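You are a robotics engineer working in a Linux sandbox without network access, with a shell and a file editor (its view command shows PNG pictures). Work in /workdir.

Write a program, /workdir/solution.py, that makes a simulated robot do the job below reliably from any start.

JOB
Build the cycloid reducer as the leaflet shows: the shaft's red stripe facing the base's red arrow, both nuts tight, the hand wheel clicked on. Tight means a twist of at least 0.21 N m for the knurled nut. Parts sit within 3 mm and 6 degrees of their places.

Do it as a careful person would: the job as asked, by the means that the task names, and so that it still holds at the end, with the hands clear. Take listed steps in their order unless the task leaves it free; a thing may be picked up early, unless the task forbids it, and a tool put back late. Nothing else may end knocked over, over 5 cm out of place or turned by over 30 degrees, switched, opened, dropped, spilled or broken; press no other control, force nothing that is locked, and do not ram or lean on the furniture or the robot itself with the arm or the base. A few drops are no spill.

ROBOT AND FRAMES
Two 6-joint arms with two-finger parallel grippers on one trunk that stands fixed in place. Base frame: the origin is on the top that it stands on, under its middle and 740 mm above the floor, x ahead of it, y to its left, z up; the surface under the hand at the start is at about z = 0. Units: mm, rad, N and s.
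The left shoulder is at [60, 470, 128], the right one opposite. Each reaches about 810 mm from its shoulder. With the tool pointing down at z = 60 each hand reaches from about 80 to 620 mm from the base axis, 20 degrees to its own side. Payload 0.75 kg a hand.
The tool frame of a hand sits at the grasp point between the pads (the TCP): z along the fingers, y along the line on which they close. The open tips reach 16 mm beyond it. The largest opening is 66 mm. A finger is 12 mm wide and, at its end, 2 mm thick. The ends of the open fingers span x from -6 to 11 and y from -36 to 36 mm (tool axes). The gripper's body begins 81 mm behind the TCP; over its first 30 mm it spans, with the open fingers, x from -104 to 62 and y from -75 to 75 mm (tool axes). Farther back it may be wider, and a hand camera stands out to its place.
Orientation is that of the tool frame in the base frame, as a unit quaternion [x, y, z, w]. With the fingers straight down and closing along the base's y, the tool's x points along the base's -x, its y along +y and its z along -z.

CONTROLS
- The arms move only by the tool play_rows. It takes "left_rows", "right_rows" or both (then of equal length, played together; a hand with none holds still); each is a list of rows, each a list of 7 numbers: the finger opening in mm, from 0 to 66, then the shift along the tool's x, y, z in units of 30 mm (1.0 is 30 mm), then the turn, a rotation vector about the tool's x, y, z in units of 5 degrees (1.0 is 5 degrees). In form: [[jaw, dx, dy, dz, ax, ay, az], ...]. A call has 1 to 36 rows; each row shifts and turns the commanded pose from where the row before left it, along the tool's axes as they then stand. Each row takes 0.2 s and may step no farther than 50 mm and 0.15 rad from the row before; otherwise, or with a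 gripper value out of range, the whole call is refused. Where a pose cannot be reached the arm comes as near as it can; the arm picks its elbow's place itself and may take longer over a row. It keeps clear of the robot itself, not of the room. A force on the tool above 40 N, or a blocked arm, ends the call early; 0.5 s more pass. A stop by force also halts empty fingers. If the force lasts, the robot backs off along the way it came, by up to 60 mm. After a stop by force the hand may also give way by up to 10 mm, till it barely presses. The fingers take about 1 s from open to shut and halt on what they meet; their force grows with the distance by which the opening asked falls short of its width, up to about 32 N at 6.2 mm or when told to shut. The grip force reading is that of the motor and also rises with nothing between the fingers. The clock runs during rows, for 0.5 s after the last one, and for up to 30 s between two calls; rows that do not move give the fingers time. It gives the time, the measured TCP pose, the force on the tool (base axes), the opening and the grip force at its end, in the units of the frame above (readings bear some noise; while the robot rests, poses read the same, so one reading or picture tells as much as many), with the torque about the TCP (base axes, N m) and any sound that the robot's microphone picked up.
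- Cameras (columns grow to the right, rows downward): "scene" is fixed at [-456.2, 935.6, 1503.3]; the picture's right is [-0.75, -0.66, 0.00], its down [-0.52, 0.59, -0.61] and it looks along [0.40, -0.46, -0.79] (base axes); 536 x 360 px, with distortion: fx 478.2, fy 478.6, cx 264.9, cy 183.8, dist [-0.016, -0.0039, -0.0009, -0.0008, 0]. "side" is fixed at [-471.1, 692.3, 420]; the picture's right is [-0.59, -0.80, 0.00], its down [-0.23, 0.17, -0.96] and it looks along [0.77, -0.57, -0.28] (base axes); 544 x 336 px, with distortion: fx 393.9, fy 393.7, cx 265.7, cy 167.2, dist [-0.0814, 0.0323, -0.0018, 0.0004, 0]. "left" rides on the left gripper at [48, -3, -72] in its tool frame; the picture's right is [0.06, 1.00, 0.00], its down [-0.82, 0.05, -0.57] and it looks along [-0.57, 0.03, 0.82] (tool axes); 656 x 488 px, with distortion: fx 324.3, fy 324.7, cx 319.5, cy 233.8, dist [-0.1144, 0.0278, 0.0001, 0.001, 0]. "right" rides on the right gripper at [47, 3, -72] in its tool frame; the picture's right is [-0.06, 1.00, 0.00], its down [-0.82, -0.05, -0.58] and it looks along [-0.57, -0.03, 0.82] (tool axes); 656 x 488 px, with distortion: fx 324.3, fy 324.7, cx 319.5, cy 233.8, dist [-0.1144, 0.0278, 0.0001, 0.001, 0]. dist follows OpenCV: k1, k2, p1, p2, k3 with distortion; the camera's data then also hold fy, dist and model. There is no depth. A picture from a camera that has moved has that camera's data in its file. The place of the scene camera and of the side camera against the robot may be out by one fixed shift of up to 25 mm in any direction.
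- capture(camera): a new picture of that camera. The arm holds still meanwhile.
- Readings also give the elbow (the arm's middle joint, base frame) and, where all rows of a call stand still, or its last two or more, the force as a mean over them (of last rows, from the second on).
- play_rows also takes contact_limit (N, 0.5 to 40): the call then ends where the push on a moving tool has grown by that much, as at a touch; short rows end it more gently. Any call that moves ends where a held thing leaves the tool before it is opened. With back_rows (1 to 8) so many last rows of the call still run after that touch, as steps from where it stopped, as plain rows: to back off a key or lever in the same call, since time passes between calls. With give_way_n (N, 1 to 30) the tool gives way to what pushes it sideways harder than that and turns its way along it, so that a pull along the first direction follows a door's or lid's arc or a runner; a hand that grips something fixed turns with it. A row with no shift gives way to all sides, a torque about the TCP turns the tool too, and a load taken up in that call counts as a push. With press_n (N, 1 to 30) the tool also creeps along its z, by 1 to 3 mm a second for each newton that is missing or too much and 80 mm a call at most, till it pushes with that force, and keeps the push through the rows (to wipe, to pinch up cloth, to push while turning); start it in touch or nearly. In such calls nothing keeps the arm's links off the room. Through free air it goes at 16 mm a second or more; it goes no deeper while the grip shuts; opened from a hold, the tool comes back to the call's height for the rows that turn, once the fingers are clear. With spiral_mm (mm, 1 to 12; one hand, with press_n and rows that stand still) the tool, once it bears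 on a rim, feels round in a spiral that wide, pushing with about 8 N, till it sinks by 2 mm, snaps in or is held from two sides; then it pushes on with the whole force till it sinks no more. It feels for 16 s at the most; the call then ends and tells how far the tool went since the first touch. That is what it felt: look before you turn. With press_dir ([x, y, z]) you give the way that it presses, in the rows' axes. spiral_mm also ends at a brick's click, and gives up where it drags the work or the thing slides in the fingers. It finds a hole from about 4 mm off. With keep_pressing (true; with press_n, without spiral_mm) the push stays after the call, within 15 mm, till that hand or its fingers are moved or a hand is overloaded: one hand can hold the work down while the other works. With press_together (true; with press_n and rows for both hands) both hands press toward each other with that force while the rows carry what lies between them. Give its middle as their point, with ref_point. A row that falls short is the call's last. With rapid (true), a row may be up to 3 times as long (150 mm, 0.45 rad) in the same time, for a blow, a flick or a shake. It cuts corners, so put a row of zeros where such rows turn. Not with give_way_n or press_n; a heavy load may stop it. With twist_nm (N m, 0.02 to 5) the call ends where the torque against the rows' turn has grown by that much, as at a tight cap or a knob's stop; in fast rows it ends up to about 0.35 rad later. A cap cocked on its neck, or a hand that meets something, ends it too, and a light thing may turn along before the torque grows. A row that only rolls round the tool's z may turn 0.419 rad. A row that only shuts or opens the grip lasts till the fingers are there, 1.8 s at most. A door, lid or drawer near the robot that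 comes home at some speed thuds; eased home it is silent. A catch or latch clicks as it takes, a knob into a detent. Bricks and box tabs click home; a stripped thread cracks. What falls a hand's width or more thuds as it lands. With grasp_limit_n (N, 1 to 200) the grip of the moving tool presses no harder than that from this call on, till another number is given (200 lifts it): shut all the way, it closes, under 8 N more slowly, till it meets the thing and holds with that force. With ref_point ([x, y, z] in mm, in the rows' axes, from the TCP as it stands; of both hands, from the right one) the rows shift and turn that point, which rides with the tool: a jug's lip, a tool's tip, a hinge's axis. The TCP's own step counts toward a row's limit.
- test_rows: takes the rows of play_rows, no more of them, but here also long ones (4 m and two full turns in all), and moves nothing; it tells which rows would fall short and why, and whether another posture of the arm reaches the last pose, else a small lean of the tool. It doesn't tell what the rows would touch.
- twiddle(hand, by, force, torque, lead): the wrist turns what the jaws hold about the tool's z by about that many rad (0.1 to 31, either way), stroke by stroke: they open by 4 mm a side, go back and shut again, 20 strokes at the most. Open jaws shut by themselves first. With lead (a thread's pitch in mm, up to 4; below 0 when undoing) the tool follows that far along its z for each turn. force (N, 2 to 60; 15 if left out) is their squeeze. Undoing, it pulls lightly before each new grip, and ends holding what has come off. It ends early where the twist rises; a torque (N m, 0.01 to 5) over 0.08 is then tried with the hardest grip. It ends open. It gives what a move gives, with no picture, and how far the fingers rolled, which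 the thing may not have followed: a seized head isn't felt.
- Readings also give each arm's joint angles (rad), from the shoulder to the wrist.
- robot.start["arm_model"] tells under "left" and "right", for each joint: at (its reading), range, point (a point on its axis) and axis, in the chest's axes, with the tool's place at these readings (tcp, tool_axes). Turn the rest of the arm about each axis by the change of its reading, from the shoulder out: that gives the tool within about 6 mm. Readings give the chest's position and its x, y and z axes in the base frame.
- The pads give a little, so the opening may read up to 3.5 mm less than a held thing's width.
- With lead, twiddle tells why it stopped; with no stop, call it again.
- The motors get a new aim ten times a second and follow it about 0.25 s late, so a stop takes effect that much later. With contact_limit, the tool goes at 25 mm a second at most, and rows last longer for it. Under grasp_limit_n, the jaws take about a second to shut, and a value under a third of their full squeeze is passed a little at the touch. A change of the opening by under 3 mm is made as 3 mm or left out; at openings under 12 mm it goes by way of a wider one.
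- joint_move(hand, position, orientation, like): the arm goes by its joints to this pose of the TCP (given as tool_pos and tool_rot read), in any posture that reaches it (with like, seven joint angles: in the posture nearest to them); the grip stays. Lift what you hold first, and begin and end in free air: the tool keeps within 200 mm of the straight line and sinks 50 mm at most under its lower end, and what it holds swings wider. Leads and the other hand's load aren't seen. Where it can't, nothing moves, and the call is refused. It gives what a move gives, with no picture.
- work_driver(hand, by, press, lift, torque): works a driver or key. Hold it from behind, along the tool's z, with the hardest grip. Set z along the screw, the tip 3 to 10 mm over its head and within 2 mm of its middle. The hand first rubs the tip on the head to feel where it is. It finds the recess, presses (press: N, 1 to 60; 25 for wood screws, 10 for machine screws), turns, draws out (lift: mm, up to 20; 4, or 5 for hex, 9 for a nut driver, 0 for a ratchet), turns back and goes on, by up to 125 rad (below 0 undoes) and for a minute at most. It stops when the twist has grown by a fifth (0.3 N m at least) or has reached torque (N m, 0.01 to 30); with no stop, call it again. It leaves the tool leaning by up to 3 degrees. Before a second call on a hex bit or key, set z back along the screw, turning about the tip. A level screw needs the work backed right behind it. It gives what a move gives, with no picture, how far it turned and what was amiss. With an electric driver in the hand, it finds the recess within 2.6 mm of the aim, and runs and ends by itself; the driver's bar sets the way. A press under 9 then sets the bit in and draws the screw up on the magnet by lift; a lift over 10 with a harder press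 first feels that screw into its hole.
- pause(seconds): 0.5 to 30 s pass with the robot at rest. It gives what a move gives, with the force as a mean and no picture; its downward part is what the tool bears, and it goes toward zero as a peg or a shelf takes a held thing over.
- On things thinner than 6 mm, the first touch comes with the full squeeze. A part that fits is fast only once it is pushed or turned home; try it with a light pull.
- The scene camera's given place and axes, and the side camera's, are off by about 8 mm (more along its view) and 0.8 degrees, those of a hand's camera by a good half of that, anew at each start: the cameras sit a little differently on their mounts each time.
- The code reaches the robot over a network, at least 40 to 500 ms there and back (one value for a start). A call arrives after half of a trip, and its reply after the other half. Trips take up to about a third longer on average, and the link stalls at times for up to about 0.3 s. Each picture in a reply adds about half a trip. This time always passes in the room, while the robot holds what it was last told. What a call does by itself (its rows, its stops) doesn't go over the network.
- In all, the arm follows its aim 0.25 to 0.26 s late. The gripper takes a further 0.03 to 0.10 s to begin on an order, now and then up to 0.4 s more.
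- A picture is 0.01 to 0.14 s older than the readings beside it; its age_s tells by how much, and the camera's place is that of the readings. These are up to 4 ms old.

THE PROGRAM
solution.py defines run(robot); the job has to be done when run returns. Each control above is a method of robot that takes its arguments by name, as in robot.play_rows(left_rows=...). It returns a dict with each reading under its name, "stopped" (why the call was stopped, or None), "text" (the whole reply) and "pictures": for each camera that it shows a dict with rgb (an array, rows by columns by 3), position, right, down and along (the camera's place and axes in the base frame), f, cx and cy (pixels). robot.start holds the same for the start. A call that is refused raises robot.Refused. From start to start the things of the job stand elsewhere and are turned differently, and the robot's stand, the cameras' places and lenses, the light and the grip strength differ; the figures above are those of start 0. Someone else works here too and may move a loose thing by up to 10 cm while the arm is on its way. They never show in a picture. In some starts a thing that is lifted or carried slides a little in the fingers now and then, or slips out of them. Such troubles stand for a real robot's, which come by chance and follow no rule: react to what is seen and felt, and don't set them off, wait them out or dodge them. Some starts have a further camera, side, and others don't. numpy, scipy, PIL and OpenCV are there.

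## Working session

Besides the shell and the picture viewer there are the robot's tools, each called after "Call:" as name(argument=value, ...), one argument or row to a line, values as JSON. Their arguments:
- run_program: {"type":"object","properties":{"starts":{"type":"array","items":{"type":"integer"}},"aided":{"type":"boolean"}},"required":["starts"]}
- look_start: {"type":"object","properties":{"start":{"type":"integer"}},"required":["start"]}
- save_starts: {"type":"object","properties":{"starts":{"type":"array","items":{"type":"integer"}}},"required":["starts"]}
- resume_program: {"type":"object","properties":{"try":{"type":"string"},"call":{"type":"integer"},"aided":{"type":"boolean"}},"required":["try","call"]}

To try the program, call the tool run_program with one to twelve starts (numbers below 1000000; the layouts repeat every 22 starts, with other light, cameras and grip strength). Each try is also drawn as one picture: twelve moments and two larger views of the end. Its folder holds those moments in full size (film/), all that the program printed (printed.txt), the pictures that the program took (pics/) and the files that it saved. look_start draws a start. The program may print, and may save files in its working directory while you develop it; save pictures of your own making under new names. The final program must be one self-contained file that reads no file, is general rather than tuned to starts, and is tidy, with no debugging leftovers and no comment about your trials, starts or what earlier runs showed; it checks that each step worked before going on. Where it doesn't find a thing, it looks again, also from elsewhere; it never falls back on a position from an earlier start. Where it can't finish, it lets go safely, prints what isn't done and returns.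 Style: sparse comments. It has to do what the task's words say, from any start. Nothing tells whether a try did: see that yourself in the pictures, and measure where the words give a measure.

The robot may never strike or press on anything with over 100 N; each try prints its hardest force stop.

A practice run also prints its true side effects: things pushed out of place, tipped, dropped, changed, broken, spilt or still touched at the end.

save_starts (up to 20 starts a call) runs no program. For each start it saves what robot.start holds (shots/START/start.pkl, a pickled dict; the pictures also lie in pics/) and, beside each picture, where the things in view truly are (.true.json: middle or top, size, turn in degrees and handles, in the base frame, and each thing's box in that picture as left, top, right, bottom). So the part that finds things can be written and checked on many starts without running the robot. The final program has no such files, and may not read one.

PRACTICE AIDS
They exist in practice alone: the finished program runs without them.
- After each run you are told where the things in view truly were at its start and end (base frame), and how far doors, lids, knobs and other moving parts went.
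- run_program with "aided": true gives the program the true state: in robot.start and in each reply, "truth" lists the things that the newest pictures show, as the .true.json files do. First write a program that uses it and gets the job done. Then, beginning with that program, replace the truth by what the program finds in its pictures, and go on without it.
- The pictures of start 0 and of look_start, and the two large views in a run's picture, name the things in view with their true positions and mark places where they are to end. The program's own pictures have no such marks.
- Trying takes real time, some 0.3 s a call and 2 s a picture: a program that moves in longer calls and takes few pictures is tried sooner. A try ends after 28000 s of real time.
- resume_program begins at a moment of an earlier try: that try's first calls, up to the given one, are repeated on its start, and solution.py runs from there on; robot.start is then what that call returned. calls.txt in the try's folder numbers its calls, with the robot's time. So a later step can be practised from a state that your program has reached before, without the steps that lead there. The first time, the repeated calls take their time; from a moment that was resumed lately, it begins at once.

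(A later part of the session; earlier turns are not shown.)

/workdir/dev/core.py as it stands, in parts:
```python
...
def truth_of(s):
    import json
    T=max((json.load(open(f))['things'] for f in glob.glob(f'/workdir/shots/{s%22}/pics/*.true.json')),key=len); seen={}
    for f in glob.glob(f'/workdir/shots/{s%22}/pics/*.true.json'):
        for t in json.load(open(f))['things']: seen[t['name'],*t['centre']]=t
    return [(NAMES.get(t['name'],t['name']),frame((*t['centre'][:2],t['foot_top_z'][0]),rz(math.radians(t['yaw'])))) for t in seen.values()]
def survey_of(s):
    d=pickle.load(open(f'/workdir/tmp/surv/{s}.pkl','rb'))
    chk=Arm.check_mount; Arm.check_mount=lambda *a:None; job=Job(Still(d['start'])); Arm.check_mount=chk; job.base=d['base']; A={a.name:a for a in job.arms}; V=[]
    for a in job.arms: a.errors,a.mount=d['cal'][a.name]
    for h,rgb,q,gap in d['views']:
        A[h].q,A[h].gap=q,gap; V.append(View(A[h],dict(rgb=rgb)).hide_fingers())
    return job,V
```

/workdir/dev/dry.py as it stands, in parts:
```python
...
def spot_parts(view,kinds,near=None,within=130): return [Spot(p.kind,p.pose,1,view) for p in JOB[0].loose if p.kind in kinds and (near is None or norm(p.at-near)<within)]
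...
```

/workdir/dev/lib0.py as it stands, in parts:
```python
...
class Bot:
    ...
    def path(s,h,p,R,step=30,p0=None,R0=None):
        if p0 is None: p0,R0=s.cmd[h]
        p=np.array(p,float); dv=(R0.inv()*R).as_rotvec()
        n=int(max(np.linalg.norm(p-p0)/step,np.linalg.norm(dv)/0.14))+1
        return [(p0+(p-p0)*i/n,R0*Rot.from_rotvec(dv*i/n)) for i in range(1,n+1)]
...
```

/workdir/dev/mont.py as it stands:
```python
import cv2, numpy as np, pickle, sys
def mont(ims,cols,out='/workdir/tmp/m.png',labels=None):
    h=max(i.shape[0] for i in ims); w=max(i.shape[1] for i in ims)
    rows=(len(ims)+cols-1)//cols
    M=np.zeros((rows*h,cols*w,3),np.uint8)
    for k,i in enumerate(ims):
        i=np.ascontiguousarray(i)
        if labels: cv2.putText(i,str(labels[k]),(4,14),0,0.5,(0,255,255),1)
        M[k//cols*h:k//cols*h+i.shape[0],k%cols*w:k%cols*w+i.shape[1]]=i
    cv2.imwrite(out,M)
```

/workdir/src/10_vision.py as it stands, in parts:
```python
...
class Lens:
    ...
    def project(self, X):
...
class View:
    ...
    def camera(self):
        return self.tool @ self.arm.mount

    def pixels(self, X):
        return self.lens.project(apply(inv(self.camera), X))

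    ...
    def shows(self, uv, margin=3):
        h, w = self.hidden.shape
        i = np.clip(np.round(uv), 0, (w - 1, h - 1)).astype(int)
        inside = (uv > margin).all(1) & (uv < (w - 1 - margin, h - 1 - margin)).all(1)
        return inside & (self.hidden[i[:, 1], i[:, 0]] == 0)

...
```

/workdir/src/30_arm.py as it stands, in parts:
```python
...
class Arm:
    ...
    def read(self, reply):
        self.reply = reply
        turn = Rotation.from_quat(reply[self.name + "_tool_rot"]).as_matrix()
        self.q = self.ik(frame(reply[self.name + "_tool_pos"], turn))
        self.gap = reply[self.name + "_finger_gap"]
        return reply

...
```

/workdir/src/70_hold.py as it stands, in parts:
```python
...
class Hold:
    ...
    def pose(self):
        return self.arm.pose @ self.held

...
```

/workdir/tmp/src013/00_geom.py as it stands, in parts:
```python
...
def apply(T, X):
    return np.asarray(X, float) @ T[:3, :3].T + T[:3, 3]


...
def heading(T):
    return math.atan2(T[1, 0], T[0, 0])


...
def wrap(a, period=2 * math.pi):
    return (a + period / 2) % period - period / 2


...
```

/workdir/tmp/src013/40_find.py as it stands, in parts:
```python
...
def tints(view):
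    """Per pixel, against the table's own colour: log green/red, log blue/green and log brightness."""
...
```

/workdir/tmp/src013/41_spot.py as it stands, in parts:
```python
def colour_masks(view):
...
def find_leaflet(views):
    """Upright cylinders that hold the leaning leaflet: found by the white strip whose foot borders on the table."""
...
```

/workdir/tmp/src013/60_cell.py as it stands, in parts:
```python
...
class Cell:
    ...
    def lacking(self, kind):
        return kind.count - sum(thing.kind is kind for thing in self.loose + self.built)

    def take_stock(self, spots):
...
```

```bash
cd /workdir; cat > dev/evfind.py <<'E'
import os; os.environ['OMP_NUM_THREADS']=os.environ['OPENBLAS_NUM_THREADS']='1'
exec(open('/workdir/dev/core.py').read())
note=lambda *a:None
def ev(s):
    job,V=survey_of(s); t=time.time()
    job.fixed=np.vstack([job.fixed,find_leaflet(V)[:,[0,1,2,4]]])
    S=[]
    for i,v in enumerate(V):
        for p in spot_parts(v,KINDS): p.i=i; S.append(p)
    job.take_stock(S); T=truth_of(s); out=[]
    def cl(k,at): return sorted((round(p.merit,2) for p in S if p.kind is k and norm(p.pose[:2,3]-at)<14),reverse=True)
    weak=[]; other=[]
    for k,P in T:
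        if isinstance(k,str): continue
        c=cl(k,P[:2,3]); got=[p for p in job.loose if p.kind is k and norm(p.at-P[:2,3])<14]
        if not got or len(c)<2 or c[0]<0.6 or k is SHAFT: weak.append(f"{'' if got else 'MISS '}{k.name}{P[:2,3].astype(int)}{[float(x) for x in c[:4]]}"+(f' turn {math.degrees(wrap(heading(got[0].pose)-heading(P))):.0f}' if got and k is SHAFT else ''))
    seen=[]
    for p in sorted(S,key=lambda p:-p.merit):
        at=p.pose[:2,3]
        if any(k is p.kind and norm(P[:2,3]-at)<14 for k,P in T+seen): continue
        seen.append((p.kind,p.pose)); taken=any(q.pose is p.pose for q in job.loose); c=cl(p.kind,at)
        other.append(f"{'*' if taken else ''}{p.kind.name}{at.astype(int)}{len(c)}:{c[0]}")
    print(s,f'{time.time()-t:.0f}s','lack',[k.name for k in KINDS if job.lacking(k)],'\n   ',' '.join(weak),'\n   ',' '.join(sorted(other,key=lambda o:o[0]!='*')),flush=True)
    pickle.dump([(p.kind.name,p.pose,p.merit,p.i) for p in S],open(f'/workdir/tmp/surv/spots{s}.p','wb'))
if __name__=='__main__':
    L=[int(a) for a in sys.argv[1:]] or sorted(int(os.path.basename(f)[:-4]) for f in glob.glob('/workdir/tmp/surv/*.pkl'))
    import multiprocessing as mp; mp.Pool(2).map(ev,L,1)
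E
sleep 10; python3 dev/evfind.py
```

```text
23 16s lack [] 
    shaft[147  33][0.35] turn 177 roller[ 176 -631][0.97] 
    *stand[349  59]5:1.0 *nut[ 258 -498]2:0.94 *guide[433 -33]3:0.94 *wheel[103 151]4:0.89 *nut[ 188 -459]1:0.78 bush[203 -32]1:0.69 stand[ 338 -302]1:0.58 bush[149  24]3:0.52 stand[ -75 -607]1:0.48 bar[ 567 -200]1:0.44 nut[142 319]3:0.44 stand[ 563 -224]2:0.43 bush[150  40]2:0.46 bearing[255 236]1:0.37 nut[352  97]1:0.33 tube[203 -47]1:0.33
22 18s lack [] 
    shaft[ 56 114][0.88, 0.84] turn -0 
    *stand[351 260]5:1.0 *nut[  60 -319]3:0.94 *wheel[203 245]6:0.88 *nut[186 -79]2:0.76 *roller[  74 -178]3:0.75 bush[185 -73]1:0.62 bar[ -65 -108]1:0.54 nut[125 277]3:0.52 stand[348 238]1:0.51 bar[ 658 -578]1:0.48 bar[ 774 -307]1:0.42 bar[ 339 -181]1:0.39 nut[ 60 104]1:0.39 nut[ 60 118]1:0.37 tube[315 379]1:0.37 bar[ 341 -136]1:0.36 bush[ 326 -228]1:0.35 bearing[405 586]1:0.32 bush[265 -69]1:0.31 guide[ 309 -306]1:0.3
26 14s lack [] 
    shaft[440 145][0.81, 0.75, 0.74, 0.73] turn -1 roller[ 498 -436][0.86] 
    *stand[351  61]4:1.0 *nut[ 424 -284]5:0.97 *nut[ 232 -499]2:0.9 *guide[191  28]4:0.9 *wheel[282 175]4:0.88 stand[ 338 -299]1:0.58 bar[ -67 -105]1:0.56 bush[ 389 -116]4:1.0 stand[ -72 -616]1:0.46 bearing[269  99]1:0.32 bearing[293 257]1:0.31
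25 16s lack [] 
    shaft[135 175][0.75, 0.69, 0.61] turn -3 roller[ 190 -444][0.81] bush[-9 90][0.95] 
    *stand[294 217]4:1.0 *nut[ 28 -79]2:1.0 *nut[ 189 -170]4:0.97 *guide[ 66 122]2:0.9 *wheel[433 467]2:0.82 bush[ 77 318]2:0.71 bush[ 282 -125]1:0.6 bush[125 175]6:0.59 bush[114 150]1:0.47 bar[719 384]1:0.45 stand[281 226]1:0.44 bar[ 726 -324]1:0.4 nut[-17  84]1:0.38 guide[ 111 -199]1:0.37 bush[129 150]1:0.37 bearing[ 104 -100]1:0.36 bearing[283 309]1:0.32 bush[104 170]1:0.32 nut[130 180]2:0.31 bush[424 141]1:0.31 tube[ 77 311]1:0.31
31 14s lack [] 
    shaft[300 312][0.83, 0.79, 0.78, 0.63] turn -109 MISS tube[205 342][0.95, 0.93, 0.91] 
    *stand[356 258]6:1.0 *tube[211 328]4:0.97 *nut[ 443 -288]5:0.97 *nut[ 216 -225]4:0.97 *guide[420 219]6:0.94 *wheel[199 565]1:0.75 disc[418 431]3:0.88 shaft[309 298]5:0.83 bush[ 76 310]1:0.7 bar[531 153]1:0.65 bush[306 300]3:0.55 bar[ 338 -183]1:0.45 nut[340 169]2:0.44 bar[ 340 -139]1:0.44 stand[-60 376]1:0.41 nut[ 1 36]1:0.39 nut[311 310]1:0.35 bush[167 -69]2:0.98 nut[147 -84]1:0.3
27 17s lack ['shaft'] 
    MISS shaft[372 168][] 
    *nut[ 328 -546]2:0.94 *nut[ 198 -366]4:0.91 *stand[350 112]5:0.9 *guide[360  -4]4:0.88 *wheel[256 297]4:0.85 stand[349  92]1:0.61 bar[779 334]1:0.57 bar[585 213]1:0.54 bar[ 514 -728]1:0.46 bar[554 159]1:0.42 nut[253  65]3:0.39 bush[367 168]1:0.38 nut[379 166]1:0.36 stand[ 498 -153]1:0.35 stand[ 182 -142]1:0.34 bush[353  91]1:0.33 nut[348 149]1:0.31 tube[ 66 301]1:0.31 bearing[397 -72]1:0.31
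32 17s lack [] 
    shaft[267 283][0.78, 0.75, 0.69, 0.68] turn 1 
    *stand[344 265]6:1.0 *nut[ 419 -276]5:0.96 *nut[  77 -175]3:0.94 *wheel[177 409]4:0.89 *guide[474 403]2:0.82 bush[260 287]6:0.67 bush[153 302]1:0.62 stand[334 -97]1:0.61 stand[470 139]1:0.46 bush[243 277]1:0.45 bar[765 337]1:0.41 tube[153 302]1:0.36 bearing[ 68 326]1:0.32 bush[ 305 -124]1:0.31 bearing[288 513]1:0.31 bar[484 140]1:0.3
36 18s lack [] 
    shaft[ -8 330][0.72] turn -0 
    *stand[350 262]6:1.0 *nut[ 252 -152]4:0.98 *nut[401  -8]4:0.96 *wheel[192 316]4:0.88 *guide[219 404]4:0.75 stand[ 499 -165]3:0.48 bush[ -9 333]2:0.46 bar[533 177]1:0.43 bar[-66 128]1:0.4 nut[104 331]1:0.4 bar[ 630 -570]1:0.37 bearing[ 35 196]1:0.33 bush[ 494 -160]2:0.32 bar[ 339 -122]1:0.32 bar[ 498 -162]1:0.3
39 13s lack [] 
    shaft[425 265][0.79, 0.79, 0.76, 0.75] turn -6 
    *stand[349  63]6:1.0 *nut[ 235 -383]4:0.96 *nut[ 203 -267]4:0.94 *wheel[267 348]4:0.85 *guide[116 281]3:0.81 nut[ 333 -212]1:0.67 stand[ -62 -613]1:0.47 stand[ 341 -288]1:0.47 shaft[302 129]1:0.46 nut[516 156]1:0.37 roller[109 271]1:0.35 bearing[146 159]1:0.35 bearing[116 121]1:0.34 bush[ 336 -279]1:0.33 nut[492 534]1:0.33 stand[ 343 -376]1:0.33 bearing[98 92]1:0.31
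42 15s lack [] 
    shaft[409 -35][0.75, 0.71] turn -5 roller[ 175 -478][0.92] 
    *stand[352  66]5:1.0 *nut[ 433 -252]5:0.99 *nut[ 367 -530]2:0.97 *wheel[137 116]4:0.92 *guide[139 309]3:0.77 bush[346  86]1:0.53 bush[548 143]1:0.52 stand[533 124]1:0.42 bush[407 -31]3:0.42 nut[489 533]1:0.4 bar[ 772 -365]1:0.38 nut[ 158 -425]1:0.36 bush[537 124]1:0.36 stand[ 347 -343]1:0.34 bearing[158 -26]1:0.33
44 23s lack ['shaft'] 
    MISS shaft[ 56 114][] 
    *stand[352 264]7:1.0 *roller[  76 -175]3:0.98 *nut[187 -77]6:0.97 *wheel[204 250]9:0.84 *nut[ 60 121]1:0.3 bush[ 51 113]5:0.52 stand[342 -92]1:0.5 bar[591 736]1:0.47 stand[ 339 -111]1:0.45 bar[ 341 -180]1:0.43 roller[152 229]1:0.4 stand[491 -12]1:0.38 stand[ 515 -155]1:0.33 bush[128 263]3:0.55 stand[ -80 -403]1:0.32
49 20s lack ['shaft'] 
    MISS shaft[372 168][] tube[448 413][0.97] 
    *stand[349 111]5:1.0 *nut[ 198 -363]3:0.96 *nut[ 329 -548]2:0.92 *guide[360  -4]8:0.87 *wheel[255 296]4:0.87 bush[368 163]1:0.54 stand[348  91]1:0.51 bar[ 334 -290]1:0.45 stand[ 333 -383]1:0.44 stand[ -86 -396]1:0.42 stand[ 336 -259]1:0.39 shaft[ 86 205]1:0.36 bar[ 323 -313]4:0.9 bush[243  49]1:0.34 nut[253  57]2:0.34 bush[342  92]1:0.33 bar[776 314]1:0.33 bar[ -70 -148]1:0.32 stand[576 232]1:0.3
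52 20s lack ['nut'] 
    shaft[360 118][1.0, 0.82, 0.82, 0.78] turn 110 tube[-44 144][0.9] 
    *stand[297 218]4:1.0 *nut[ 354 -191]5:0.96 *guide[390 275]5:0.95 *wheel[ 59 100]3:0.91 nut[125 257]4:0.51 bush[300 232]1:0.51 stand[ 293 -140]2:0.5 stand[547 149]1:0.44 bush[350 128]2:0.44 stand[519 150]2:0.42 bush[-104 -400]1:0.42 bar[519 152]1:0.39 roller[-62 674]1:0.38 bush[-106  388]1:0.38 bar[720 515]1:0.37 bar[235  14]1:0.34 bush[347  68]1:0.33 bush[ 286 -121]1:0.33 bush[125 237]1:0.33 bearing[183 172]1:0.32 bush[522 155]1:0.32 tube[343  57]1:0.31 nut[541 171]1:0.31
57 24s lack [] 
    shaft[ 55 212][0.54] turn 39 
    *stand[349 265]8:1.0 *nut[170 -93]2:0.96 *nut[239 -90]6:0.94 *guide[418 104]5:0.93 *wheel[276 511]2:0.79 bush[ 57 217]5:0.6 stand[342 -96]1:0.6 bar[ -65 -116]1:0.57 bush[345 -74]1:0.53 stand[551 203]1:0.49 bush[ 26 205]1:0.48 bush[ 308 -214]1:0.45 nut[148 282]1:0.4 nut[ 666 -569]1:0.38 bearing[436 350]2:0.33 bush[157 264]2:0.48 stand[ 324 -116]1:0.33 stand[553 163]1:0.33 guide[435 -92]1:0.31 stand[ -76 -397]1:0.3
61 21s lack [] 
    shaft[425 265][0.78, 0.77, 0.76, 0.71] turn -2 
    *stand[351  68]7:1.0 *nut[ 204 -265]6:0.96 *nut[ 238 -382]6:0.92 *guide[112 284]3:0.91 *wheel[264 350]4:0.83 stand[ 343 -288]1:0.54 bush[356  93]1:0.46 shaft[304 130]1:0.42 bush[ -52 -594]1:0.37 bar[654 536]1:0.35 stand[ 343 -305]1:0.33 nut[ 47 -16]1:0.32 bush[ 313 -412]1:0.32
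65 20s lack [] 
    shaft[370 168][0.7, 0.7, 0.64, 0.53] turn -3 roller[ 210 -488][0.83] 
    *stand[352  66]7:1.0 *nut[ 195 -272]7:0.96 *nut[ 148 -331]2:0.94 *guide[ 124 -114]5:0.92 *wheel[459 189]6:0.88 bush[ 116 -233]2:0.7 stand[ 340 -288]1:0.5 roller[ 119 -119]2:0.46 bush[ 344 -276]1:0.42 bush[367 167]2:0.4 roller[ 125 -105]1:0.39 bar[ 518 -246]1:0.35 bar[644 529]1:0.34 stand[ -78 -396]1:0.34 bar[352  56]1:0.34 tube[ 119 -234]1:0.33 nut[355  99]1:0.33 bush[354  48]1:0.33 bush[ 313 -413]1:0.32
```

```bash
cd /workdir; cat > tmp/a.py <<'E'
exec(open('/workdir/dev/core.py').read())
ims=[]
for s,at in ((44,(60,-319)),(22,(60,-319)),(44,(187,-77))):
  job,V=survey_of(s)
  for i,v in enumerate(V):
    uv=v.pixels(np.array([[*at,10.]]))[0]
    if not v.shows(uv[None])[0] or apply(inv(v.camera),(*at,0))[2]<50: continue
    x,y=np.clip(uv-40,0,(656-80,488-80)).astype(int)
    im=cv2.resize(v.rgb[y:y+80,x:x+80,::-1],None,fx=2.5,fy=2.5); M=colour_masks(v)
    m=np.dstack([M['black'],M['grey'],M['table']]).astype(np.uint8)[y:y+80,x:x+80]*255
    t=tints(v)[int(uv[1]),int(uv[0])+3]
    cv2.putText(im,f'{s}:{i} {t}',(2,14),0,0.4,(0,255,255),1)
    ims.append(np.vstack([im,cv2.resize(m,None,fx=2.5,fy=2.5,interpolation=0)]))
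mont(ims,9)
job,V=survey_of(52)
P=[]
for v in V:
    eye=v.camera[:3,3]; xs,ys=np.arange(-150,650,1.),np.arange(-750,750,1.)
    g=np.dstack([*np.meshgrid(xs,ys),np.full((len(ys),len(xs)),10.)]); X=apply(inv(v.camera),g.reshape(-1,3)); uv=v.lens.project(X)
    sh=(v.shows(uv)&(X[:,2]>0.5*norm(X[:,:2],axis=1))).reshape(g.shape[:2])
    laid=cv2.remap(v.rgb[:,:,::-1],uv.reshape(*sh.shape,2).astype(np.float32),None,1)
    P.append((laid,np.where(sh,norm(g[...,:2]-eye[:2],axis=2),1e9)))
k=np.argmin([p[1] for p in P],0); im=np.take_along_axis(np.array([p[0] for p in P]),k[None,...,None],0)[0]; im[np.min([p[1] for p in P],0)>1e8]=0
cv2.imwrite('tmp/m2.png',np.rot90(im,1)[:,::-1])
E
python3 tmp/a.py
```

```text
(no output)
```

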